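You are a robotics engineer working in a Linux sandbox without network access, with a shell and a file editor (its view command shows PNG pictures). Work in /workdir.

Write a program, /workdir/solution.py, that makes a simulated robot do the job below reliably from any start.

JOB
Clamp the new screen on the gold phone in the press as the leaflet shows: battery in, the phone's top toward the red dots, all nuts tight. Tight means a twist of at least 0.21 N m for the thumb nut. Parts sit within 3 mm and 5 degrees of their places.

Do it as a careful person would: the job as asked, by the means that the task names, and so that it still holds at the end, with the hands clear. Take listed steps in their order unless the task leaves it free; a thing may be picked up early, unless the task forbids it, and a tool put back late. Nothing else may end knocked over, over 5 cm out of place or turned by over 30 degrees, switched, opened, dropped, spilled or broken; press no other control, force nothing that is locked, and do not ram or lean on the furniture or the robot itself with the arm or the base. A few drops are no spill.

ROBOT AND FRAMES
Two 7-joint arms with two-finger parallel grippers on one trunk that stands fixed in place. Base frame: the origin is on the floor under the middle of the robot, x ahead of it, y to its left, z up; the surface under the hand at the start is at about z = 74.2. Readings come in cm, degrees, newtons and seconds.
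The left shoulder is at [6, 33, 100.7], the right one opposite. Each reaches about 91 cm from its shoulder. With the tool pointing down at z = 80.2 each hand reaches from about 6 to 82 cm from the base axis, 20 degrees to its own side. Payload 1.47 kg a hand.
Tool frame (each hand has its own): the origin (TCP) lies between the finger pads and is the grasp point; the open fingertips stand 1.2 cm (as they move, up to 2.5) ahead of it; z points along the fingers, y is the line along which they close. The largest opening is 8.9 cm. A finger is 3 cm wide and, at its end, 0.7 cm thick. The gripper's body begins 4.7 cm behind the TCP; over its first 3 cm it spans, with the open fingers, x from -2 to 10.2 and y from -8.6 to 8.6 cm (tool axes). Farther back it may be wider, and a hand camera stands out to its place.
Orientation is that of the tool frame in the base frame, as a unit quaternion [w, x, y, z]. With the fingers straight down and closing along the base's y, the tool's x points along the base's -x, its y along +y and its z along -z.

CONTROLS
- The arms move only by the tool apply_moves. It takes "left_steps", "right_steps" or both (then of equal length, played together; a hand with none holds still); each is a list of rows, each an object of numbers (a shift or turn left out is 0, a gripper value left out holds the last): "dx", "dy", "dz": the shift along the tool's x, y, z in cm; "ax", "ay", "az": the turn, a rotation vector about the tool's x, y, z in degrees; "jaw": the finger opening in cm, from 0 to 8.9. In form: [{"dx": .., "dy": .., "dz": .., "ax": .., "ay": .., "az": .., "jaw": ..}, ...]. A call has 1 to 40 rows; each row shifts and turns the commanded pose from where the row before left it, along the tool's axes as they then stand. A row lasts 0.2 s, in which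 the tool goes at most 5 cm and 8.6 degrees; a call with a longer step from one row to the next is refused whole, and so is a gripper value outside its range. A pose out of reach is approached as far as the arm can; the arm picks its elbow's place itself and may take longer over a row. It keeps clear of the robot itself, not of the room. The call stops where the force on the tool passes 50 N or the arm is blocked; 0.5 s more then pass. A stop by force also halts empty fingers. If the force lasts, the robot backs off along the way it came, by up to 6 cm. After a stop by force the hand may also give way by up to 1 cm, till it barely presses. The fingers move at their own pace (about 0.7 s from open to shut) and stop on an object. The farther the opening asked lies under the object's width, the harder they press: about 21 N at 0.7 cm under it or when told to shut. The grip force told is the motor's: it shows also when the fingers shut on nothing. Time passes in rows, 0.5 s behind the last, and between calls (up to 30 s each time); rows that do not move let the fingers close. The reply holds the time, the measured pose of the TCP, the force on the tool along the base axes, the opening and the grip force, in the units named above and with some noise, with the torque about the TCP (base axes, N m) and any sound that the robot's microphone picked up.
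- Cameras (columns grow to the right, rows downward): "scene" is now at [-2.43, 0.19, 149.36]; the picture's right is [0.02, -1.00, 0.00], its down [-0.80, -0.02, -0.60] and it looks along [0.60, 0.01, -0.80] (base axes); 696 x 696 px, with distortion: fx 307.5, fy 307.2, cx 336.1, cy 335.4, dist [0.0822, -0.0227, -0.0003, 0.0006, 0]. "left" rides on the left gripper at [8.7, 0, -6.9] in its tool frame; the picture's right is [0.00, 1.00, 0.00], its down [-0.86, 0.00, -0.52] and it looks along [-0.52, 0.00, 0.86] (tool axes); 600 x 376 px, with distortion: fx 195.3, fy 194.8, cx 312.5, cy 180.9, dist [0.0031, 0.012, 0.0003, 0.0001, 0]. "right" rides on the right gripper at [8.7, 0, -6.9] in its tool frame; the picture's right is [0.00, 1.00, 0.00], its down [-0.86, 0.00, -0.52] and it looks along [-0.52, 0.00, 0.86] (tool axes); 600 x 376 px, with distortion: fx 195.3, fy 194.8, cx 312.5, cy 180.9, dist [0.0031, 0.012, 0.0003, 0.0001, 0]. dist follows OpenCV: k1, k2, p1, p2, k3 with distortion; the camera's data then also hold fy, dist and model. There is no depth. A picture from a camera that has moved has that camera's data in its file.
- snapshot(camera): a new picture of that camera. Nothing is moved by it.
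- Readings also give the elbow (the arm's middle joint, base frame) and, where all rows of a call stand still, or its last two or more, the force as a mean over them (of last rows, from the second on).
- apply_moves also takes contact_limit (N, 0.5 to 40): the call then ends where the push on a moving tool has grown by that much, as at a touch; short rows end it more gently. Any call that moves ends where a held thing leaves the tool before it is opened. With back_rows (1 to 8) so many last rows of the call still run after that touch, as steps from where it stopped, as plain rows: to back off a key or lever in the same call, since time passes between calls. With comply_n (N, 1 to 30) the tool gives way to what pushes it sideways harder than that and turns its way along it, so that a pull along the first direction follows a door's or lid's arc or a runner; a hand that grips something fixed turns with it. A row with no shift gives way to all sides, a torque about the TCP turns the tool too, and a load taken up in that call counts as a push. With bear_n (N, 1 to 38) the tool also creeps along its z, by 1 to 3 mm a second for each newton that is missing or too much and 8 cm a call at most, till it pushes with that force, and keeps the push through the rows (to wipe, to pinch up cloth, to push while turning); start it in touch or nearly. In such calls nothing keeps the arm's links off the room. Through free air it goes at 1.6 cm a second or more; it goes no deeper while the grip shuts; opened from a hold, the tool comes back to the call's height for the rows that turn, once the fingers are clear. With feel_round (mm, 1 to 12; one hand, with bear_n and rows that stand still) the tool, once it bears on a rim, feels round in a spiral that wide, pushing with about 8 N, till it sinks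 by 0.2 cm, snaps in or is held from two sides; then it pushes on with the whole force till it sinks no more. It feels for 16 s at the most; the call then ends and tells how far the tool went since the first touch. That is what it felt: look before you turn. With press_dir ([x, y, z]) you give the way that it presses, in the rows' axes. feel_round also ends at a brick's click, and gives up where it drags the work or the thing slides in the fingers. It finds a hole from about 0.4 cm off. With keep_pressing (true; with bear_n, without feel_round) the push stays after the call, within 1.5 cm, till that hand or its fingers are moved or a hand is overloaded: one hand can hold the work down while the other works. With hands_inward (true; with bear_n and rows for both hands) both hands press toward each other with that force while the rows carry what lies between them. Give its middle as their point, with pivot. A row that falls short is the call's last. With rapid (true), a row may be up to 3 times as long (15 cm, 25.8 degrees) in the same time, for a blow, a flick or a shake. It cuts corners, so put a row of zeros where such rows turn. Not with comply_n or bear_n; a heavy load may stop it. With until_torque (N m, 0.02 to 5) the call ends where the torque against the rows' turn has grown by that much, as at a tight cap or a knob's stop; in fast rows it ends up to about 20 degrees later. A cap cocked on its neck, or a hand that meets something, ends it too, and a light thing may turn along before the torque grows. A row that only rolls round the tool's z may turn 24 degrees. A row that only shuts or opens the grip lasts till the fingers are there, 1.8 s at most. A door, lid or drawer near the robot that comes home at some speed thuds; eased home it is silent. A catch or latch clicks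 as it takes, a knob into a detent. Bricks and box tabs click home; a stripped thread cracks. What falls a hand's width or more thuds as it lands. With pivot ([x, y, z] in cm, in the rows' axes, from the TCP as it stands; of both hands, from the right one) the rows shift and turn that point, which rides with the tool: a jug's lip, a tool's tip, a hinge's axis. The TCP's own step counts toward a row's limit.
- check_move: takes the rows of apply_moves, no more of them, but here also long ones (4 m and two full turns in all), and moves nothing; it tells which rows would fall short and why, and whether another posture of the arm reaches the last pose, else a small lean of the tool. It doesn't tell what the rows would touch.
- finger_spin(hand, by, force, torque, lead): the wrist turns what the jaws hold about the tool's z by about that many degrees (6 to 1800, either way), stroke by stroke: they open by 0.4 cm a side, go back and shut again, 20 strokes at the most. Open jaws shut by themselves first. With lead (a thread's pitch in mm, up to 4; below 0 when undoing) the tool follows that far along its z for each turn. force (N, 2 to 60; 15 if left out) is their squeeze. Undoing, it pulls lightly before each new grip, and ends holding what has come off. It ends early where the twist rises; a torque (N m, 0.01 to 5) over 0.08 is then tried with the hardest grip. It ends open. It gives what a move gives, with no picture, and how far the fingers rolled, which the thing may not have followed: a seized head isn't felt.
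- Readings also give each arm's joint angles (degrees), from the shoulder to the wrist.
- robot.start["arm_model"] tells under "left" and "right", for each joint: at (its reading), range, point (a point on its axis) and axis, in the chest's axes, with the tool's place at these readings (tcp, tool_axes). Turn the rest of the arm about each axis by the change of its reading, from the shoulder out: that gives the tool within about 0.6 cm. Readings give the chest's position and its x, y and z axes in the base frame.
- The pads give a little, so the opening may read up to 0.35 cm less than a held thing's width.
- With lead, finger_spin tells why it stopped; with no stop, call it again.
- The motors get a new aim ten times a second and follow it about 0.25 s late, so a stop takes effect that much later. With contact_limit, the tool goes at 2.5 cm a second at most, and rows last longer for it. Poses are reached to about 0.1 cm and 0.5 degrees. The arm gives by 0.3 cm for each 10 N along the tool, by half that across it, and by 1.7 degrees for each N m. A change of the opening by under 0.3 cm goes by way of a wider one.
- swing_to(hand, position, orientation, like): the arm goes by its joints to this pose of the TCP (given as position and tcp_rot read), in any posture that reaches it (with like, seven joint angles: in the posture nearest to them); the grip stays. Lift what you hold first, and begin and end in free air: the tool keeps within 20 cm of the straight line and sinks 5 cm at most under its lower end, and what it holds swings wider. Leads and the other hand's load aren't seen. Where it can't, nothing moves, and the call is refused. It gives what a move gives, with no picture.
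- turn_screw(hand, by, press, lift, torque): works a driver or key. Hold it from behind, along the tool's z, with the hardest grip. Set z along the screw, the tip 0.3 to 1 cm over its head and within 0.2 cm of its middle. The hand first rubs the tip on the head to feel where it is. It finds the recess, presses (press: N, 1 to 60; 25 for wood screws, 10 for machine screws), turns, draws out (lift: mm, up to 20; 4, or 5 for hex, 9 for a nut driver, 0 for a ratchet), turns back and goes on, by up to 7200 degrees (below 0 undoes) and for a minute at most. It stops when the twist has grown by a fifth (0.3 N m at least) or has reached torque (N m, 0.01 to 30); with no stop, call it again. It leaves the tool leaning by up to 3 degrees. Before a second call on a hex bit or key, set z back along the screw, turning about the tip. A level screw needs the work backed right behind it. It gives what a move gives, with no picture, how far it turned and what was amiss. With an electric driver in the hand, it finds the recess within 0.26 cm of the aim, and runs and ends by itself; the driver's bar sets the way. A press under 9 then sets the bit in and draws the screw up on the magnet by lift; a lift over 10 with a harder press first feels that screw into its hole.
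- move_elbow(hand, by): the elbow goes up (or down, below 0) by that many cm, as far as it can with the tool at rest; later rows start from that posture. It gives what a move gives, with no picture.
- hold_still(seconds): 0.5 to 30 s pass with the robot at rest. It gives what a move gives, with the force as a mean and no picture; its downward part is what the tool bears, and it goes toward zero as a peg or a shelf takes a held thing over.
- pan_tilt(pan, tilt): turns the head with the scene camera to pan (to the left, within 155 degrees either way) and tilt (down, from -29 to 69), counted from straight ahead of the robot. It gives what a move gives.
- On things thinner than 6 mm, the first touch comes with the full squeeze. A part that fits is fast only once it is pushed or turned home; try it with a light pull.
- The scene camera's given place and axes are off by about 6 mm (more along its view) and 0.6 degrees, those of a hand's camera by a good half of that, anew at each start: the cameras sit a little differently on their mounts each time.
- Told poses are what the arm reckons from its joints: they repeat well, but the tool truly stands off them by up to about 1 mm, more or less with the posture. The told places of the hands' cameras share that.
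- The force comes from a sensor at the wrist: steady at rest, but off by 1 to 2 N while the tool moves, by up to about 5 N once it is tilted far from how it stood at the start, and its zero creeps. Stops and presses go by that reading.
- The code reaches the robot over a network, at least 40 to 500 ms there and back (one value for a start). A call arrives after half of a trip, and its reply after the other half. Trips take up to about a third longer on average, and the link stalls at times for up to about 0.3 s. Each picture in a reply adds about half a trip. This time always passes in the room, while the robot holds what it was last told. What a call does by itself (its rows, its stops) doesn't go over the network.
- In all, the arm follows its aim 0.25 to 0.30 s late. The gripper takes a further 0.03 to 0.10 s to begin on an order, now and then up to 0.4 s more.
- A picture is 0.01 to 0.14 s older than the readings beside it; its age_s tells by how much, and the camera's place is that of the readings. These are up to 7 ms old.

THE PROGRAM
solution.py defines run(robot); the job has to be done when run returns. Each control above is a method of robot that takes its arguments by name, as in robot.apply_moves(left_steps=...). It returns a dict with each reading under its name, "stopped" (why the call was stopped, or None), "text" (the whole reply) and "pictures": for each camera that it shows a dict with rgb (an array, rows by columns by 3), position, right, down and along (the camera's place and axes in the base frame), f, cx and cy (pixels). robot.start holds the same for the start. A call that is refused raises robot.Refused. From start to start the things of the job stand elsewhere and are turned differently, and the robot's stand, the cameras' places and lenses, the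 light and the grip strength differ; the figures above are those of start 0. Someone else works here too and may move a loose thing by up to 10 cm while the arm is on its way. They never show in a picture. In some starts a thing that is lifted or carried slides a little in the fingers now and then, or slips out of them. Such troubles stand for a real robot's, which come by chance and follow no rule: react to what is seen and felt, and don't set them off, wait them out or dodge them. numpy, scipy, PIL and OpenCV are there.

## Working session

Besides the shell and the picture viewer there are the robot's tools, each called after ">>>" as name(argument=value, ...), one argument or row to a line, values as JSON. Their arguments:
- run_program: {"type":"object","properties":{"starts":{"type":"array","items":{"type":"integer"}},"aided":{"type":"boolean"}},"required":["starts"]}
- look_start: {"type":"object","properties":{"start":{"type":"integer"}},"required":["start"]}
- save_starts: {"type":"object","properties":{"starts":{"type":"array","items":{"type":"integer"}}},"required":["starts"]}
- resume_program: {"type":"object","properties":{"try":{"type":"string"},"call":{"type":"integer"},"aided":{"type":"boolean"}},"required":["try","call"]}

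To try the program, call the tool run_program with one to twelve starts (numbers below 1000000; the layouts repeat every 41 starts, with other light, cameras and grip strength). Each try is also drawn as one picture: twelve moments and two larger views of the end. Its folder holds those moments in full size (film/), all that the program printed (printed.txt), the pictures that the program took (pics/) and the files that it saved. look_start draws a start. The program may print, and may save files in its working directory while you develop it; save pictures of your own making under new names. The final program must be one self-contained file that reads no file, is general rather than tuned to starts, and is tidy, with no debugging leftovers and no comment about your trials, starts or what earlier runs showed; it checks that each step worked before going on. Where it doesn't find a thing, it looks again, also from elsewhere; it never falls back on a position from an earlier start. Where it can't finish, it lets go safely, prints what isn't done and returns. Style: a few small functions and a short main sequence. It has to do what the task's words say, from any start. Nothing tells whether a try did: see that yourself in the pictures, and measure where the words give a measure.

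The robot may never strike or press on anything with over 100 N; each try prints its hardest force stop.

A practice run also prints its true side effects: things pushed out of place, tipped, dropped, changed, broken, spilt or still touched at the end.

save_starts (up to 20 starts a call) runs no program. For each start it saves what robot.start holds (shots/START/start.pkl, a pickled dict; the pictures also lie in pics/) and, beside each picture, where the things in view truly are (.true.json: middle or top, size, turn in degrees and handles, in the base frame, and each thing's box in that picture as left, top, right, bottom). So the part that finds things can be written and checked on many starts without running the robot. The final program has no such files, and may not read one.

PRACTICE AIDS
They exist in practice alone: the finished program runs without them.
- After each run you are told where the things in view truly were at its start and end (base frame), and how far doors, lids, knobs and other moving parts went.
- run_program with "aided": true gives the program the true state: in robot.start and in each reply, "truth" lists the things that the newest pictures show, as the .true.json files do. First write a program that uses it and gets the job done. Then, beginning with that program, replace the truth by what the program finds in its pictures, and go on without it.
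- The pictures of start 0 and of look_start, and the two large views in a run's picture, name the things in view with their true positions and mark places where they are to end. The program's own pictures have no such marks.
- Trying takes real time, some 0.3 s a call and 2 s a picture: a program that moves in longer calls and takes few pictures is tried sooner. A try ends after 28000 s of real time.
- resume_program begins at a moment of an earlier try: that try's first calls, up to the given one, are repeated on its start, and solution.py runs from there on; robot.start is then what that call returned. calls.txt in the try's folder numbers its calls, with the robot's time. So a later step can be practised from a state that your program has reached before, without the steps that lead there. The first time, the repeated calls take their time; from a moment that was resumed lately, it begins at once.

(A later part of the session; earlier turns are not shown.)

>>> run_program(
  starts=[2,3,5,6,9,12,15,19],
)

```text
start 2: the program ran to its end; ended at 351 s after 203 calls; force stops 0; side effects: none; picture: runs/018_start2/film.png
truly, at the start (base frame, cm): end stop middle [51.8, -17.6, 75.3], turned -40.0 degrees; end stop middle [46.3, 3.0, 75.1], turned -126.0 degrees; silicone pad middle [53.3, 17.4, 75.7], turned -99.0 degrees; silicone pad middle [69.1, 14.9, 75.7], turned -99.0 degrees; open phone middle [54.7, 26.3, 75.7], turned -99.0 degrees; flat battery pack middle [56.1, 35.1, 75.6], turned -99.0 degrees; new screen middle [70.5, 23.8, 75.6], turned -99.0 degrees; press plate middle [71.9, 32.7, 76.0], turned -99.0 degrees; clamp bar middle [37.8, -20.5, 74.6], turned -8.0 degrees; clamp bar middle [74.8, -9.5, 74.8], turned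 -80.0 degrees; rubber buffer middle [51.2, -33.6, 74.7], turned 173.0 degrees; rubber buffer middle [56.6, -35.3, 74.7], turned 8.0 degrees; rubber buffer middle [56.3, -26.5, 74.7], turned 117.0 degrees; rubber buffer middle [35.2, -26.5, 74.5], turned 135.0 degrees; thumb nut middle [64.7, -28.4, 74.9], turned 77.0 degrees; thumb nut middle [60.9, -14.4, 74.9], turned 37.0 degrees
truly, at the end (base frame, cm): end stop middle [56.1, -0.4, 76.5], turned 90.0 degrees; end stop middle [69.9, -0.5, 76.5], turned -90.0 degrees; silicone pad middle [53.3, 17.4, 75.7], turned -99.0 degrees; silicone pad middle [62.9, -0.5, 75.6], turned -90.0 degrees; open phone middle [63.0, -0.5, 76.2], turned -90.0 degrees; flat battery pack middle [62.6, -1.3, 76.2], turned -90.0 degrees; new screen middle [70.5, 23.8, 75.6], turned -99.0 degrees; press plate middle [71.9, 32.7, 76.0], turned -99.0 degrees; clamp bar middle [37.8, -20.5, 74.6], turned -8.0 degrees; clamp bar middle [74.8, -9.5, 74.8], turned -80.0 degrees; rubber buffer middle [51.2, -33.6, 74.7], turned 173.0 degrees; rubber buffer middle [56.6, -35.3, 74.7], turned 8.0 degrees; rubber buffer middle [56.3, -26.5, 74.7], turned 117.0 degrees; rubber buffer middle [35.2, -26.5, 74.5], turned 135.0 degrees; thumb nut middle [64.7, -28.4, 74.9], turned 77.0 degrees; thumb nut middle [60.9, -14.4, 74.9], turned 37.0 degrees
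  !! take: the fingers did not get the battery
Trying again: the fingers did not get the battery
Trying again: the battery does not sit right
The job is not done: no battery is to be seen
end call 203 real 457

start 3: the program ran to its end; ended at 1811 s after 576 calls; force stops 0; side effects: none; picture: runs/018_start3/film.png
truly, at the start (base frame, cm): end stop middle [58.1, -26.6, 75.3], turned -102.0 degrees; end stop middle [44.1, -4.0, 75.3], turned -170.0 degrees; silicone pad middle [54.4, 11.4, 75.7], turned -92.0 degrees; silicone pad middle [70.4, 10.9, 75.7], turned -92.0 degrees; open phone middle [54.7, 20.4, 75.8], turned -92.0 degrees; flat battery pack middle [55.0, 29.4, 75.7], turned -92.0 degrees; new screen middle [70.7, 19.9, 75.6], turned -92.0 degrees; press plate middle [71.0, 28.9, 76.0], turned -92.0 degrees; clamp bar middle [77.6, -46.5, 74.8], turned -6.0 degrees; clamp bar middle [70.5, -21.6, 74.8], turned -83.0 degrees; rubber buffer middle [46.9, -29.0, 74.7], turned -70.0 degrees; rubber buffer middle [52.2, -15.2, 74.7], turned -17.0 degrees; rubber buffer middle [45.4, -15.0, 74.7], turned -134.0 degrees; rubber buffer middle [83.5, -32.4, 74.5], turned 80.0 degrees; thumb nut middle [35.6, -14.8, 74.7], turned 81.0 degrees; thumb nut middle [65.2, -44.4, 74.9], turned -161.0 degrees
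truly, at the end (base frame, cm): end stop middle [51.1, -5.5, 76.5], turned 90.0 degrees; end stop middle [64.9, -5.5, 76.5], turned -90.0 degrees; press plate middle [58.1, -5.5, 77.8], turned -90.0 degrees; clamp bar middle [54.2, -5.4, 78.9], turned 90.0 degrees; clamp bar middle [61.8, -5.4, 78.9], turned 90.0 degrees; rubber buffer middle [61.8, -10.2, 80.0], turned -53.0 degrees; rubber buffer middle [54.3, -10.2, 80.0], turned -138.0 degrees; rubber buffer middle [54.3, -0.7, 80.0], turned 69.0 degrees; thumb nut middle [54.2, -10.3, 81.2], turned 135.0 degrees; thumb nut middle [54.2, -0.7, 81.2], turned -167.0 degrees; thumb nut middle [61.8, -0.7, 81.2], turned -102.0 degrees; thumb nut middle [61.8, -10.3, 81.2], turned 110.0 degrees; green mended phone middle [50.0, -54.0, 82.2], turned -180.0 degrees; purple mended phone middle [54.0, -54.0, 82.2], turned -180.0 degrees; parts board middle [62.7, 20.2, 74.8], turned -92.0 degrees; red mended phone middle [58.0, -54.0, 82.2], turned -180.0 degrees
  !! insert: the rubber buffer has moved in the fingers
Trying again: the rubber buffer has moved in the fingers
end call 576 real 1990

start 5: the program ran to its end; ended at 165 s after 71 calls; force stops 0; side effects: none; picture: runs/018_start5/film.png
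truly, at the start (base frame, cm): end stop middle [48.8, -21.0, 75.3], turned -157.0 degrees; end stop middle [45.7, -10.7, 75.1], turned 27.0 degrees; silicone pad middle [50.7, 15.1, 75.7], turned -79.0 degrees; silicone pad middle [66.3, 18.3, 75.7], turned -78.0 degrees; open phone middle [48.9, 23.9, 75.7], turned -79.0 degrees; flat battery pack middle [47.1, 32.7, 75.6], turned -78.0 degrees; new screen middle [64.5, 27.1, 75.6], turned -78.0 degrees; press plate middle [62.8, 35.9, 76.0], turned -78.0 degrees; clamp bar middle [62.6, -18.5, 74.8], turned 98.0 degrees; clamp bar middle [71.6, -31.3, 74.8], turned 35.0 degrees; rubber buffer middle [43.7, -35.6, 74.5], turned 149.0 degrees; rubber buffer middle [84.4, -31.3, 74.5], turned 45.0 degrees; rubber buffer middle [52.3, 7.9, 74.7], turned -28.0 degrees; rubber buffer middle [79.7, -13.2, 74.7], turned 5.0 degrees; thumb nut middle [55.9, -9.2, 74.9], turned 99.0 degrees; thumb nut middle [70.3, -17.6, 74.9], turned -21.0 degrees
truly, at the end (base frame, cm): end stop middle [48.8, -21.0, 75.3], turned -157.0 degrees; end stop middle [69.9, -0.5, 76.5], turned -90.0 degrees; silicone pad middle [50.7, 15.1, 75.7], turned -79.0 degrees; silicone pad middle [66.3, 18.3, 75.7], turned -78.0 degrees; open phone middle [48.9, 23.9, 75.7], turned -79.0 degrees; flat battery pack middle [47.1, 32.7, 75.6], turned -78.0 degrees; new screen middle [64.5, 27.1, 75.6], turned -78.0 degrees; clamp bar middle [62.6, -18.5, 74.8], turned 98.0 degrees; clamp bar middle [71.6, -31.3, 74.8], turned 35.0 degrees; rubber buffer middle [43.7, -35.6, 74.5], turned 149.0 degrees; rubber buffer middle [84.4, -31.3, 74.5], turned 45.0 degrees; rubber buffer middle [52.3, 7.9, 74.7], turned -28.0 degrees; rubber buffer middle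 [79.7, -13.2, 74.7], turned 5.0 degrees; thumb nut middle [55.9, -9.2, 74.9], turned 99.0 degrees; thumb nut middle [70.3, -17.6, 74.9], turned -21.0 degrees; thumb nut middle [89.8, -25.2, 74.7], turned 9.0 degrees
  !! insert: the end stop has moved in the fingers
Trying again: the end stop has moved in the fingers
The job is not done: no free way for the left hand
The left hand is not back: no free way for the left hand
end call 71 real 214

start 6: the program ran to its end; ended at 664 s after 376 calls; force stops 0; side effects: none; picture: runs/018_start6/film.png
truly, at the start (base frame, cm): end stop middle [51.9, -19.2, 75.3], turned -87.0 degrees; end stop middle [62.5, -22.5, 75.3], turned -21.0 degrees; silicone pad middle [42.3, 29.7, 75.6], turned -83.0 degrees; silicone pad middle [58.2, 31.5, 75.7], turned -83.0 degrees; open phone middle [41.3, 38.6, 75.7], turned -83.0 degrees; flat battery pack middle [40.3, 47.6, 75.6], turned -83.0 degrees; new screen middle [57.2, 40.5, 75.6], turned -83.0 degrees; press plate middle [56.1, 49.4, 76.0], turned -83.0 degrees; clamp bar middle [66.3, 2.6, 74.8], turned -125.0 degrees; clamp bar middle [27.9, 0.3, 74.6], turned -109.0 degrees; rubber buffer middle [41.3, 9.9, 74.5], turned 112.0 degrees; rubber buffer middle [57.1, -3.3, 74.7], turned 138.0 degrees; rubber buffer middle [42.6, -8.5, 74.5], turned -127.0 degrees; rubber buffer middle [43.7, 2.8, 74.5], turned 142.0 degrees; thumb nut middle [67.1, -11.5, 74.9], turned 165.0 degrees; thumb nut middle [59.2, -9.6, 74.9], turned 33.0 degrees
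truly, at the end (base frame, cm): end stop middle [64.8, 14.5, 76.5], turned -90.0 degrees; end stop middle [51.1, 14.5, 76.5], turned 90.0 degrees; silicone pad middle [58.0, 14.5, 77.1], turned -90.0 degrees; open phone middle [58.1, 14.5, 76.2], turned -91.0 degrees; press plate middle [57.9, 14.5, 77.8], turned -90.0 degrees; clamp bar middle [61.8, 14.4, 78.9], turned 90.0 degrees; clamp bar middle [54.3, 14.6, 78.9], turned -90.0 degrees; rubber buffer middle [61.9, 19.3, 80.0], turned 125.0 degrees; rubber buffer middle [61.8, 9.7, 80.0], turned 134.0 degrees; rubber buffer middle [54.3, 19.3, 80.0], turned 154.0 degrees; rubber buffer middle [54.3, 9.7, 80.0], turned 140.0 degrees; thumb nut middle [59.2, -9.6, 74.9], turned 33.0 degrees; thumb nut middle [54.4, 2.7, 74.9], turned 90.0 degrees; parts board middle [49.2, 39.5, 74.8], turned -83.0 degrees; leaflet middle [88.2, 14.5, 87.3], turned -90.0 degrees
  !! insert: the battery has moved in the fingers
Trying again: the battery has moved in the fingers
  !! take: stopped in row 4 (right hand): the held thing left the tool; the commanded pose is now the measured one
Trying again: stopped in row 4 (right hand): the held thing left the tool; the commanded pose is now the measured one
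  !! take: no free way for the right hand
Trying again: no free way for the right hand
The job is not done: no free way for the right hand
The right hand is not back: no free way for the right hand
end call 376 real 799

start 9: the program ran to its end; ended at 185 s after 77 calls; force stops 0; side effects: none; picture: runs/018_start9/film.png
truly, at the start (base frame, cm): end stop middle [86.5, -25.6, 75.1], turned -131.0 degrees; end stop middle [61.6, -18.7, 75.3], turned -129.0 degrees; silicone pad middle [47.9, 20.5, 75.7], turned -77.0 degrees; silicone pad middle [63.5, 24.0, 75.7], turned -77.0 degrees; open phone middle [46.0, 29.2, 75.7], turned -77.0 degrees; flat battery pack middle [44.0, 38.0, 75.6], turned -77.0 degrees; new screen middle [61.6, 32.8, 75.6], turned -77.0 degrees; press plate middle [59.6, 41.5, 76.0], turned -77.0 degrees; clamp bar middle [69.5, -3.5, 74.8], turned 76.0 degrees; clamp bar middle [70.4, -18.6, 74.8], turned 113.0 degrees; rubber buffer middle [37.4, 6.4, 74.5], turned -131.0 degrees; rubber buffer middle [69.1, -31.9, 74.7], turned 39.0 degrees; rubber buffer middle [41.5, -0.7, 74.5], turned 143.0 degrees; rubber buffer middle [77.5, -23.3, 74.7], turned -9.0 degrees; thumb nut middle [63.2, -29.0, 74.9], turned 116.0 degrees; thumb nut middle [62.8, -6.1, 74.9], turned 47.0 degrees
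truly, at the end (base frame, cm): end stop middle [86.5, -25.6, 75.1], turned -131.0 degrees; end stop middle [64.9, 4.5, 76.5], turned -90.0 degrees; silicone pad middle [47.9, 20.5, 75.7], turned -77.0 degrees; silicone pad middle [63.5, 24.0, 75.7], turned -77.0 degrees; open phone middle [46.0, 29.2, 75.7], turned -77.0 degrees; flat battery pack middle [44.0, 38.0, 75.6], turned -77.0 degrees; new screen middle [61.6, 32.8, 75.6], turned -77.0 degrees; press plate middle [59.6, 41.5, 76.0], turned -77.0 degrees; clamp bar middle [69.5, -3.5, 74.8], turned 76.0 degrees; clamp bar middle [70.4, -18.6, 74.8], turned 113.0 degrees; rubber buffer middle [37.4, 6.4, 74.5], turned -131.0 degrees; rubber buffer middle [69.1, -31.9, 74.7], turned 39.0 degrees; rubber buffer middle [41.5, -0.7, 74.5], turned 143.0 degrees; rubber buffer middle [77.5, -23.3, 74.7], turned -9.0 degrees; thumb nut middle [63.2, -29.0, 74.9], turned 116.0 degrees; thumb nut middle [62.8, -6.1, 74.9], turned 47.0 degrees
  !! plan: no grip reaches the end stop
The job is not done: no grip reaches the end stop
end call 77 real 356

start 12: the program ran to its end; ended at 366 s after 227 calls; force stops 0; side effects: none; picture: runs/018_start12/film.png
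truly, at the start (base frame, cm): end stop middle [49.1, -2.4, 75.3], turned 77.0 degrees; end stop middle [42.3, -24.7, 75.3], turned 175.0 degrees; silicone pad middle [46.9, 22.0, 75.7], turned -80.0 degrees; silicone pad middle [62.6, 24.8, 75.7], turned -80.0 degrees; open phone middle [45.3, 30.9, 75.7], turned -80.0 degrees; flat battery pack middle [43.7, 39.7, 75.6], turned -80.0 degrees; new screen middle [61.0, 33.6, 75.6], turned -80.0 degrees; press plate middle [59.5, 42.5, 76.0], turned -80.0 degrees; clamp bar middle [78.7, -20.7, 74.8], turned -159.0 degrees; clamp bar middle [65.8, -5.9, 74.8], turned -58.0 degrees; rubber buffer middle [41.4, 5.7, 74.5], turned 143.0 degrees; rubber buffer middle [88.8, -18.7, 74.5], turned 119.0 degrees; rubber buffer middle [55.8, -3.7, 74.7], turned -136.0 degrees; rubber buffer middle [59.0, -20.1, 74.7], turned 150.0 degrees; thumb nut middle [71.8, 6.5, 74.9], turned -133.0 degrees; thumb nut middle [38.9, -7.7, 74.7], turned 3.0 degrees
truly, at the end (base frame, cm): end stop middle [64.8, 9.5, 76.5], turned -90.0 degrees; end stop middle [51.1, 9.5, 76.5], turned 90.0 degrees; silicone pad middle [46.9, 22.0, 75.7], turned -80.0 degrees; silicone pad middle [58.0, 9.5, 75.6], turned -90.0 degrees; open phone middle [58.0, 9.5, 76.2], turned -90.0 degrees; flat battery pack middle [43.9, 39.5, 75.6], turned -80.0 degrees; new screen middle [61.1, 33.6, 75.6], turned -80.0 degrees; press plate middle [59.5, 42.5, 76.0], turned -80.0 degrees; clamp bar middle [78.7, -20.7, 74.8], turned -159.0 degrees; clamp bar middle [65.8, -5.9, 74.8], turned -58.0 degrees; rubber buffer middle [41.4, 5.7, 74.5], turned 143.0 degrees; rubber buffer middle [88.8, -18.7, 74.5], turned 119.0 degrees; rubber buffer middle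 [55.8, -3.7, 74.7], turned -136.0 degrees; rubber buffer middle [59.0, -20.1, 74.7], turned 150.0 degrees; thumb nut middle [71.8, 6.5, 74.9], turned -133.0 degrees; thumb nut middle [38.9, -7.7, 74.7], turned 3.0 degrees
  !! insert: the phone has moved in the fingers
Trying again: the phone has moved in the fingers
  !! take: the fingers did not get the battery
Trying again: the fingers did not get the battery
  !! take: the fingers did not get the battery
Trying again: the fingers did not get the battery
  !! take: the fingers did not get the battery
Trying again: the fingers did not get the battery
  !! take: the fingers did not get the battery
Trying again: the fingers did not get the battery
  !! take: the fingers did not get the battery
Trying again: the fingers did not get the battery
The job is not done: the battery is not in place
end call 227 real 471

start 15: the program ran to its end; ended at 403 s after 183 calls; force stops 0; side effects: none; picture: runs/018_start15/film.png
truly, at the start (base frame, cm): end stop middle [61.1, -5.3, 75.3], turned 169.0 degrees; end stop middle [81.7, -15.5, 75.3], turned 7.0 degrees; silicone pad middle [53.9, 23.2, 75.7], turned -88.0 degrees; silicone pad middle [69.9, 23.8, 75.7], turned -88.0 degrees; open phone middle [53.6, 32.2, 75.7], turned -88.0 degrees; flat battery pack middle [53.3, 41.2, 75.6], turned -88.0 degrees; new screen middle [69.5, 32.8, 75.6], turned -88.0 degrees; press plate middle [69.2, 41.8, 76.0], turned -88.0 degrees; clamp bar middle [38.8, -7.6, 74.6], turned -96.0 degrees; clamp bar middle [54.4, -19.6, 74.8], turned 33.0 degrees; rubber buffer middle [45.3, 6.7, 74.5], turned -43.0 degrees; rubber buffer middle [74.8, 6.7, 74.7], turned 124.0 degrees; rubber buffer middle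 [75.7, -28.5, 74.6], turned 155.0 degrees; rubber buffer middle [47.6, -1.9, 74.5], turned -179.0 degrees; thumb nut middle [67.1, -15.9, 74.9], turned -4.0 degrees; thumb nut middle [77.4, -9.4, 74.9], turned -78.0 degrees
truly, at the end (base frame, cm): end stop middle [69.9, 9.6, 76.5], turned -90.0 degrees; end stop middle [56.1, 9.5, 76.5], turned 90.0 degrees; silicone pad middle [53.9, 23.2, 75.7], turned -88.0 degrees; silicone pad middle [63.0, 9.5, 75.6], turned -90.0 degrees; open phone middle [63.1, 9.5, 76.2], turned -90.0 degrees; flat battery pack middle [62.6, 8.7, 76.2], turned -90.0 degrees; new screen middle [69.5, 32.8, 75.6], turned -88.0 degrees; press plate middle [69.2, 41.8, 76.0], turned -88.0 degrees; clamp bar middle [38.8, -7.6, 74.6], turned -96.0 degrees; clamp bar middle [54.4, -19.6, 74.8], turned 33.0 degrees; rubber buffer middle [45.3, 6.7, 74.5], turned -43.0 degrees; rubber buffer middle [74.8, 6.7, 74.7], turned 124.0 degrees; rubber buffer middle [75.7, -28.5, 74.6], turned 155.0 degrees; rubber buffer middle [47.6, -1.9, 74.5], turned -179.0 degrees; thumb nut middle [67.1, -15.9, 74.9], turned -4.0 degrees; thumb nut middle [77.4, -9.4, 74.9], turned -78.0 degrees
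Trying again: the battery does not sit right
The job is not done: no battery is to be seen
end call 183 real 496

start 19: the program ran to its end; ended at 374 s after 255 calls; force stops 0; side effects: none; picture: runs/018_start19/film.png
truly, at the start (base frame, cm): end stop middle [56.0, -8.5, 75.3], turned -43.0 degrees; end stop middle [61.9, -28.1, 75.3], turned -8.0 degrees; silicone pad middle [45.0, 21.7, 75.7], turned -109.0 degrees; silicone pad middle [60.1, 16.4, 75.7], turned -109.0 degrees; open phone middle [47.9, 30.2, 75.8], turned -109.0 degrees; flat battery pack middle [50.9, 38.7, 75.7], turned -109.0 degrees; new screen middle [63.0, 24.9, 75.6], turned -109.0 degrees; press plate middle [66.0, 33.4, 76.0], turned -109.0 degrees; clamp bar middle [64.7, -15.4, 74.8], turned -88.0 degrees; clamp bar middle [71.6, -17.6, 74.8], turned -92.0 degrees; rubber buffer middle [71.3, -3.8, 74.7], turned -33.0 degrees; rubber buffer middle [58.1, -34.1, 74.7], turned -47.0 degrees; rubber buffer middle [38.5, -2.2, 74.5], turned 18.0 degrees; rubber buffer middle [86.6, -21.8, 74.5], turned 163.0 degrees; thumb nut middle [52.5, -20.3, 74.9], turned -157.0 degrees; thumb nut middle [65.4, -4.4, 74.9], turned 122.0 degrees
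truly, at the end (base frame, cm): end stop middle [64.9, 4.6, 76.5], turned -90.0 degrees; end stop middle [51.1, 4.6, 76.5], turned 90.0 degrees; silicone pad middle [45.0, 21.7, 75.7], turned -109.0 degrees; silicone pad middle [57.9, 4.5, 75.6], turned -90.0 degrees; open phone middle [58.0, 4.5, 76.2], turned -90.0 degrees; flat battery pack middle [54.8, 17.0, 75.4], turned -105.0 degrees; new screen middle [63.0, 24.9, 75.6], turned -109.0 degrees; press plate middle [66.0, 33.4, 76.0], turned -109.0 degrees; clamp bar middle [64.7, -15.4, 74.8], turned -88.0 degrees; clamp bar middle [71.6, -17.6, 74.8], turned -92.0 degrees; rubber buffer middle [71.3, -3.8, 74.7], turned -33.0 degrees; rubber buffer middle [58.1, -34.1, 74.7], turned -47.0 degrees; rubber buffer middle [38.5, -2.2, 74.5], turned 18.0 degrees; rubber buffer middle [86.6, -21.8, 74.5], turned 163.0 degrees; thumb nut middle [52.5, -20.3, 74.9], turned -157.0 degrees; thumb nut middle [65.4, -4.4, 74.9], turned 122.0 degrees
  !! take: the end stop is not where it was seen
Trying again: the end stop is not where it was seen
  !! insert: stopped in row 13 (left hand): the held thing left the tool; the commanded pose is now the measured one
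Trying again: stopped in row 13 (left hand): the held thing left the tool; the commanded pose is now the measured one
  !! take: the fingers did not get the battery
Trying again: the fingers did not get the battery
  !! take: the fingers did not get the battery
Trying again: the fingers did not get the battery
  !! take: the fingers did not get the battery
Trying again: the fingers did not get the battery
  !! take: the fingers did not get the battery
Trying again: the fingers did not get the battery
The job is not done: the battery is not in place
end call 255 real 499
```

View /workdir/runs/018_start3/film.png

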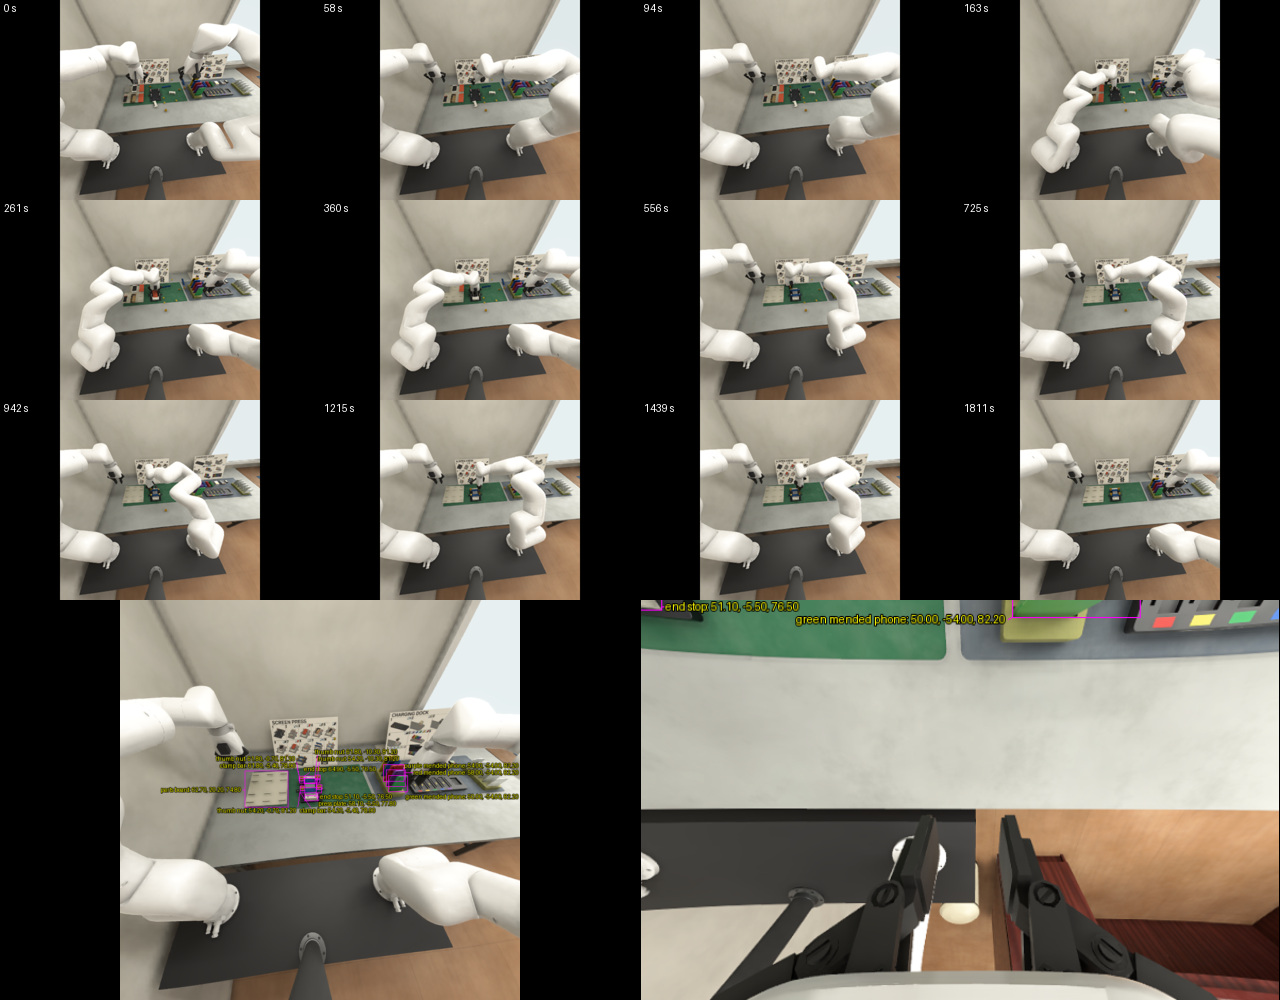

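```bash
cd /workdir && grep -E "== step|!!" runs/018_start3/log.txt | cut -c1-100; awk '/== step 17/,0' runs/018_start3/log.txt | grep -v "fit " | cut -c1-330 | head -60
```

```text
 == step 0 end stop call 55 t 138/135 real 170
 == step 1 end stop call 72 t 173/135 real 207
 == step 2 silicone pad call 90 t 180/214 real 256
 == step 3 phone call 114 t 258/222 real 308
 == step 4 battery call 133 t 293/222 real 352
 == step 5 screen call 152 t 328/222 real 390
 == step 6 silicone pad call 171 t 363/222 real 429
 == step 7 press plate call 201 t 412/222 real 488
 == step 8 clamp bar call 220 t 448/222 real 526
 == step 9 clamp bar call 241 t 454/492 real 566
 == step 10 rubber buffer call 259 t 454/529 real 603
 == step 11 rubber buffer call 278 t 454/564 real 639
  !! insert: the rubber buffer has moved in the fingers
 == step 12 rubber buffer call 312 t 454/629 real 702
 == step 13 rubber buffer call 332 t 454/665 real 737
 == step 14 thumb nut call 362 t 454/725 real 789
 == step 15 thumb nut call 410 t 769/974 real 1050
 == step 16 thumb nut call 442 t 769/1186 real 1279
 == step 17 thumb nut call 489 t 769/1444 real 1548
 == step 17 thumb nut call 489 t 769/1444 real 1548
  plan thumb nut [  7.06 -39.05   0.23  -0.  ] right yaw 90 tilt 0 open 4.359999999999999 -> [-3.8   4.8   6.55 30.  ] True
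    #490 t1446 r take/jaw [  3.76  -4.81  13.15 -56.1    0.34] w4.33 g0.1 F[0.1, -0.8, 0.9] T[0.13, 0.03, 0.02]
    #491 t1452 r take/travel [  7.1  -39.02   6.58  89.85   0.16] w4.35 g0.0 F[0.5, -0.6, 0.9] T[0.1, 0.08, 0.02]
    #493 t1453 r take/align/move [  6.99 -39.03   6.72  89.77   0.  ] w4.35 g0.1 F[-0.1, -0.6, 0.6] T[0.1, 0.0, 0.02]
    #494 t1456 r take/lower [  7.   -38.96   3.38  89.77   0.16] w4.33 g0.1 F[-0.3, -0.9, 1.0] T[0.16, -0.03, 0.02]
    #496 t1458 r take/align/move [  7.   -39.14   3.22  89.85   0.16] w4.33 g0.0 F[0.3, -0.7, 0.7] T[0.12, 0.05, 0.03]
    #497 t1459 r take/align/move [  7.01 -39.03   3.07  89.85   0.16] w4.35 g0.0 F[0.1, -0.8, 0.8] T[0.14, 0.03, 0.02]
    #498 t1462 r take/lower [  7.02 -39.01   1.62  89.85   0.16] w4.33 g0.1 F[0.2, -0.7, 0.8] T[0.11, 0.03, 0.02]
    #499 t1464 r take/jaw [  7.02 -39.01   1.63  90.1    0.16] w2.72 g27.1 F[-0.1, -0.9, 0.7] T[0.14, 0.0, 0.02]
    #500 t1466 r take/move [  6.96 -39.     3.63  90.1    0.16] w2.72 g27.3 F[0.2, -0.6, 0.2] T[0.1, 0.04, 0.01]
  took 2.72 [-0.07  0.    1.36]
    #501 t1472 r insert/travel [ -3.85   4.9    9.45 120.2    0.11] w2.72 g27.3 F[0.0, -0.5, 0.2] T[0.1, 0.01, 0.02]
    #503 t1474 r insert/align/move [ -3.76   4.84   9.43 120.2    0.36] w2.72 g27.8 F[-0.3, -0.5, 0.1] T[0.09, -0.04, 0.02]
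    #504 t1475 r insert/align/move [ -3.75   4.84   9.43 120.2    0.7 ] w2.72 g27.4 F[0.4, -0.7, 0.1] T[0.12, 0.06, 0.02]
    #505 t1478 r insert/start_thread/lower [ -3.79   4.84   8.69 120.2    0.7 ] w2.72 g27.5 F[-0.8, -1.9, 2.0] T[0.1, 0.05, 0.03] STOP row 10 (right hand): touch
    #506 t1492 r insert/start_thread [ -3.76   4.85   8.64 120.77   1.31] w2.72 g26.6 F[-0.1, -0.8, 1.8] T[0.13, 0.01, 0.03] STOP row 3 (right hand): it sank and bears again, or is held from two sides
       t: 1491.6 | left_position: [55.79, 27.53, 101.27] | left_tcp_rot: [0.002, 1.0, 0.002, 0.002] | left_force: [0.1, 0.2, 2.0] | left_mean force: [-0.11, 0.31, 2.03] | left_wrist_torque: [-0.02, 0.0, 0.02] | left_grip_width: 3.56 | left_grasp_force: 0.1 | left_joint angles: [12.9, 4.5, -7.0, 104.2, 0.7, 71.2, 6.0] | left_elbo
    #507 t1498 r insert/start_thread [ -3.73   4.65   8.5  -79.44   1.23] w2.67 g26.6 F[-0.6, -4.2, 3.4] T[0.07, 0.02, 0.05]
       t: 1497.6 | left_position: [55.79, 27.52, 101.28] | left_tcp_rot: [0.002, 1.0, 0.002, 0.002] | left_force: [-0.1, 0.2, 2.6] | left_wrist_torque: [-0.03, -0.01, 0.02] | left_grip_width: 3.56 | left_grasp_force: 0.1 | left_joint angles: [12.9, 4.5, -7.0, 104.2, 0.7, 71.2, 6.0] | left_elbow: [13.39, 32.01, 129.51] | right_po
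    #508 t1499 r insert/start_thread/move [ -3.73   4.65   8.5  -79.44   1.23] w2.67 g26.9 F[-1.6, -4.1, 2.5] T[0.1, 0.0, 0.01]
    #509 t1501 r insert/start_thread [ -3.73   4.65   8.5  -79.28   1.2 ] w2.67 g26.9 F[-0.8, -2.7, 1.4] T[0.01, -0.01, 0.0] STOP row 5 (right hand): touch
  inserted [ -3.73   4.65   8.5  -79.28   1.2 ]
    #510 t1502 r tighten/jaw [ -3.71   4.86   8.49 -79.28   1.2 ] w3.92 g0.1 F[0.1, -0.2, 0.7] T[0.03, 0.02, 0.02]
    #511 t1504 r tighten/align/move [ -3.81   4.74   8.12 -79.27   0.41] w3.92 g0.0 F[0.4, -0.5, 1.1] T[0.09, 0.05, 0.03]
    #512 t1505 r tighten/align/move [ -3.82   4.91   8.11 -79.27   0.23] w3.92 g0.0 F[0.2, -0.6, 0.9] T[0.09, 0.03, 0.02]
    #513 t1506 r tighten/align/move [ -3.81   4.78   8.11 -79.27   0.16] w3.92 g0.1 F[0.0, -0.5, 1.0] T[0.09, 0.01, 0.02]
    #514 t1568 r finger_spin<genexpr>/tighten [  -3.82    4.74    7.86 -149.35    0.69] w4.12 g0.0 F[0.5, -0.3, 1.1] T[0.06, 0.08, 0.03]
       t: 1567.8 | left_position: [55.8, 27.52, 101.27] | left_tcp_rot: [0.002, 1.0, 0.002, 0.002] | left_force: [0.3, 0.3, 1.9] | left_mean force: [0.21, 0.44, 1.82] | left_wrist_torque: [-0.05, 0.05, 0.01] | left_grip_width: 3.56 | left_grasp_force: 0.1 | left_joint angles: [12.9, 4.4, -6.9, 104.2, 0.7, 71.2, 6.0] | left_elbow
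    #515 t1570 r tighten/jaw [  -3.82    4.74    7.86 -149.35    0.69] w3.92 g0.0 F[0.5, -0.4, 1.2] T[0.06, 0.08, 0.02]
    #516 t1571 r tighten/align/move [  -3.83    4.76    8.08 -149.35    0.26] w3.92 g0.0 F[0.4, -0.5, 0.6] T[0.08, 0.06, 0.02]
    #517 t1631 r finger_spin<genexpr>/tighten [  -3.76    4.78    7.89 -149.46    0.65] w4.12 g0.1 F[0.4, -0.5, 0.2] T[0.08, 0.07, 0.02]
       t: 1631.3 | left_position: [55.8, 27.52, 101.27] | left_tcp_rot: [0.002, 1.0, 0.002, 0.002] | left_force: [0.5, 0.3, 1.7] | left_mean force: [0.48, 0.17, 1.75] | left_wrist_torque: [-0.03, 0.07, 0.01] | left_grip_width: 3.56 | left_grasp_force: 0.0 | left_joint angles: [12.9, 4.5, -6.9, 104.2, 0.7, 71.2, 6.0] | left_elbow
    #518 t1633 r tighten/jaw [  -3.76    4.79    7.89 -149.46    0.65] w3.92 g0.0 F[0.7, -0.4, 0.4] T[0.06, 0.1, 0.03]
    #519 t1634 r tighten/align/move [  -3.76    4.78    8.11 -149.46    0.23] w3.92 g0.2 F[0.4, -0.4, 0.2] T[0.07, 0.06, 0.02]
    #520 t1659 r finger_spin<genexpr>/tighten [ -3.7    4.74   8.05 -35.22   0.36] w4.16 g0.0 F[0.4, -0.4, 0.4] T[0.06, 0.06, 0.02] STOP the twist at the wrist rose to the torque asked for
       t: 1658.9 | left_position: [55.8, 27.52, 101.28] | left_tcp_rot: [0.002, 1.0, 0.002, 0.002] | left_force: [-0.3, 0.5, 1.6] | left_mean force: [-0.19, 0.59, 1.65] | left_wrist_torque: [-0.09, -0.04, 0.02] | left_grip_width: 3.56 | left_grasp_force: 0.0 | left_joint angles: [12.9, 4.4, -6.9, 104.2, 0.7, 71.2, 6.0] | left_el
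    #521 t1660 r let_go/jaw [ -3.7    4.74   8.05 -35.33   0.36] w3.56 g0.2 F[0.4, -0.5, 0.4] T[0.07, 0.06, 0.02]
    #522 t1662 r let_go/move [ -3.73   4.72  10.2  -35.33   0.26] w3.56 g0.1 F[0.3, -0.4, 0.4] T[0.06, 0.05, 0.02]
    #523 t1664 r check_seat/move [ -3.69   4.74  13.19 -35.33   0.26] w3.56 g0.1 F[0.5, -0.1, 0.2] T[0.01, 0.07, 0.02]
    #525 t1666 l retighten/jaw [-2.08 33.06 25.86 -0.07  0.32] w4.35 g0.0 F[-0.3, 0.4, 1.7] T[-0.07, -0.05, 0.02]
    #526 t1672 r retighten/travel/travel [-21.92 -40.07  27.    -0.08   0.36] w3.56 g0.1 F[0.6, -0.1, 0.2] T[0.02, 0.09, 0.02]
    #527 t1676 l retighten/travel [  3.72   4.84  12.91 -15.01   0.36] w4.35 g0.1 F[0.3, 0.5, 1.7] T[-0.07, 0.04, 0.02]
    #529 t1678 l retighten/align/move [  4.02   4.66  10.39 -15.01   0.36] w4.35 g0.0 F[0.0, 0.3, 1.9] T[-0.05, -0.01, 0.02]
    #530 t1679 l retighten/align/move [  3.91   4.82  10.12 -15.01   0.36] w4.35 g0.0 F[0.0, 0.0, 1.7] T[0.0, -0.01, 0.01]
    #531 t1680 l retighten/align/move [  3.9    4.66  10.12 -15.01   0.36] w4.35 g0.0 F[-0.2, 0.3, 1.4] T[-0.05, -0.03, 0.02]
    #532 t1683 l retighten/lower [  3.9    4.68   8.05 -15.01   0.36] w4.35 g0.2 F[0.0, 0.4, 1.8] T[-0.06, -0.01, 0.02]
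    #533 t1684 l retighten/tighten/jaw [  3.9    4.68   8.05 -15.01   0.36] w3.96 g0.0 F[0.0, 0.2, 1.7] T[-0.04, 0.0, 0.02]
    #534 t1686 l tighten/align/move [  3.92   4.77   8.02 -15.01   0.36] w3.96 g0.1 F[0.2, 0.4, 1.7] T[-0.06, 0.02, 0.02]
    #535 t1698 l finger_spinretighten/tighten [  3.91   4.68   8.04 -29.48   0.36] w4.24 g0.1 F[0.5, 0.2, 1.6] T[-0.03, 0.07, 0.02] STOP the twist at the wrist rose to the torque asked for
       t: 1698.5 | left_position: [61.94, -0.83, 83.45] | left_tcp_rot: [0.003, 0.968, -0.252, 0.001] | left_force: [0.5, 0.2, 1.6] | left_mean force: [0.2, 0.37, 1.69] | left_wrist_torque: [-0.03, 0.07, 0.02] | left_grip_width: 4.24 | left_grasp_force: 0.1 | left_joint angles: [26.7, 44.0, 6.3, 75.7, -4.7, 60.4, 4.4] | left_elb
    #536 t1700 l retighten/let_go/jaw [  3.91   4.68   8.04 -29.48   0.36] w3.56 g0.1 F[0.1, 0.3, 1.5] T[-0.05, 0.01, 0.02]
    #537 t1702 l retighten/let_go/move [  3.89   4.7   10.22 -29.48   0.36] w3.56 g0.0 F[0.0, 0.4, 1.5] T[-0.05, 0.0, 0.01]
    #538 t1704 r retighten/jaw [-21.91 -40.04  26.99  -0.08   0.26] w4.35 g0.0 F[0.2, 0.2, 0.4] T[-0.03, 0.04, 0.02]
    #539 t1708 l retighten/travel/travel [-1.88 33.07 26.07 -0.42  0.23] w3.56 g0.0 F[0.3, 0.3, 1.6] T[-0.05, 0.04, 0.02]
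    #540 t1712 r retighten/travel [-3.86 -4.79 12.94 15.09  0.11] w4.35 g0.1 F[0.8, 0.1, 0.7] T[0.0, 0.11, 0.02]
    #542 t1715 r retighten/align/move [-3.68 -4.78 10.19 15.09  0.11] w4.35 g0.0 F[0.3, -0.5, 0.3] T[0.07, 0.05, 0.02]
    #543 t1716 r retighten/align/move [-3.82 -4.76  9.97 15.09  0.11] w4.35 g0.0 F[0.5, -0.4, 0.2] T[0.08, 0.07, 0.03]
    #544 t1718 r retighten/lower [-3.85 -4.78  8.04 15.09  0.11] w4.35 g0.0 F[0.5, -0.5, 0.3] T[0.07, 0.07, 0.03]
    #545 t1720 r retighten/tighten/jaw [-3.84 -4.78  8.08 15.09  0.  ] w3.96 g0.0 F[0.7, -0.4, 0.3] T[0.07, 0.1, 0.03]
```

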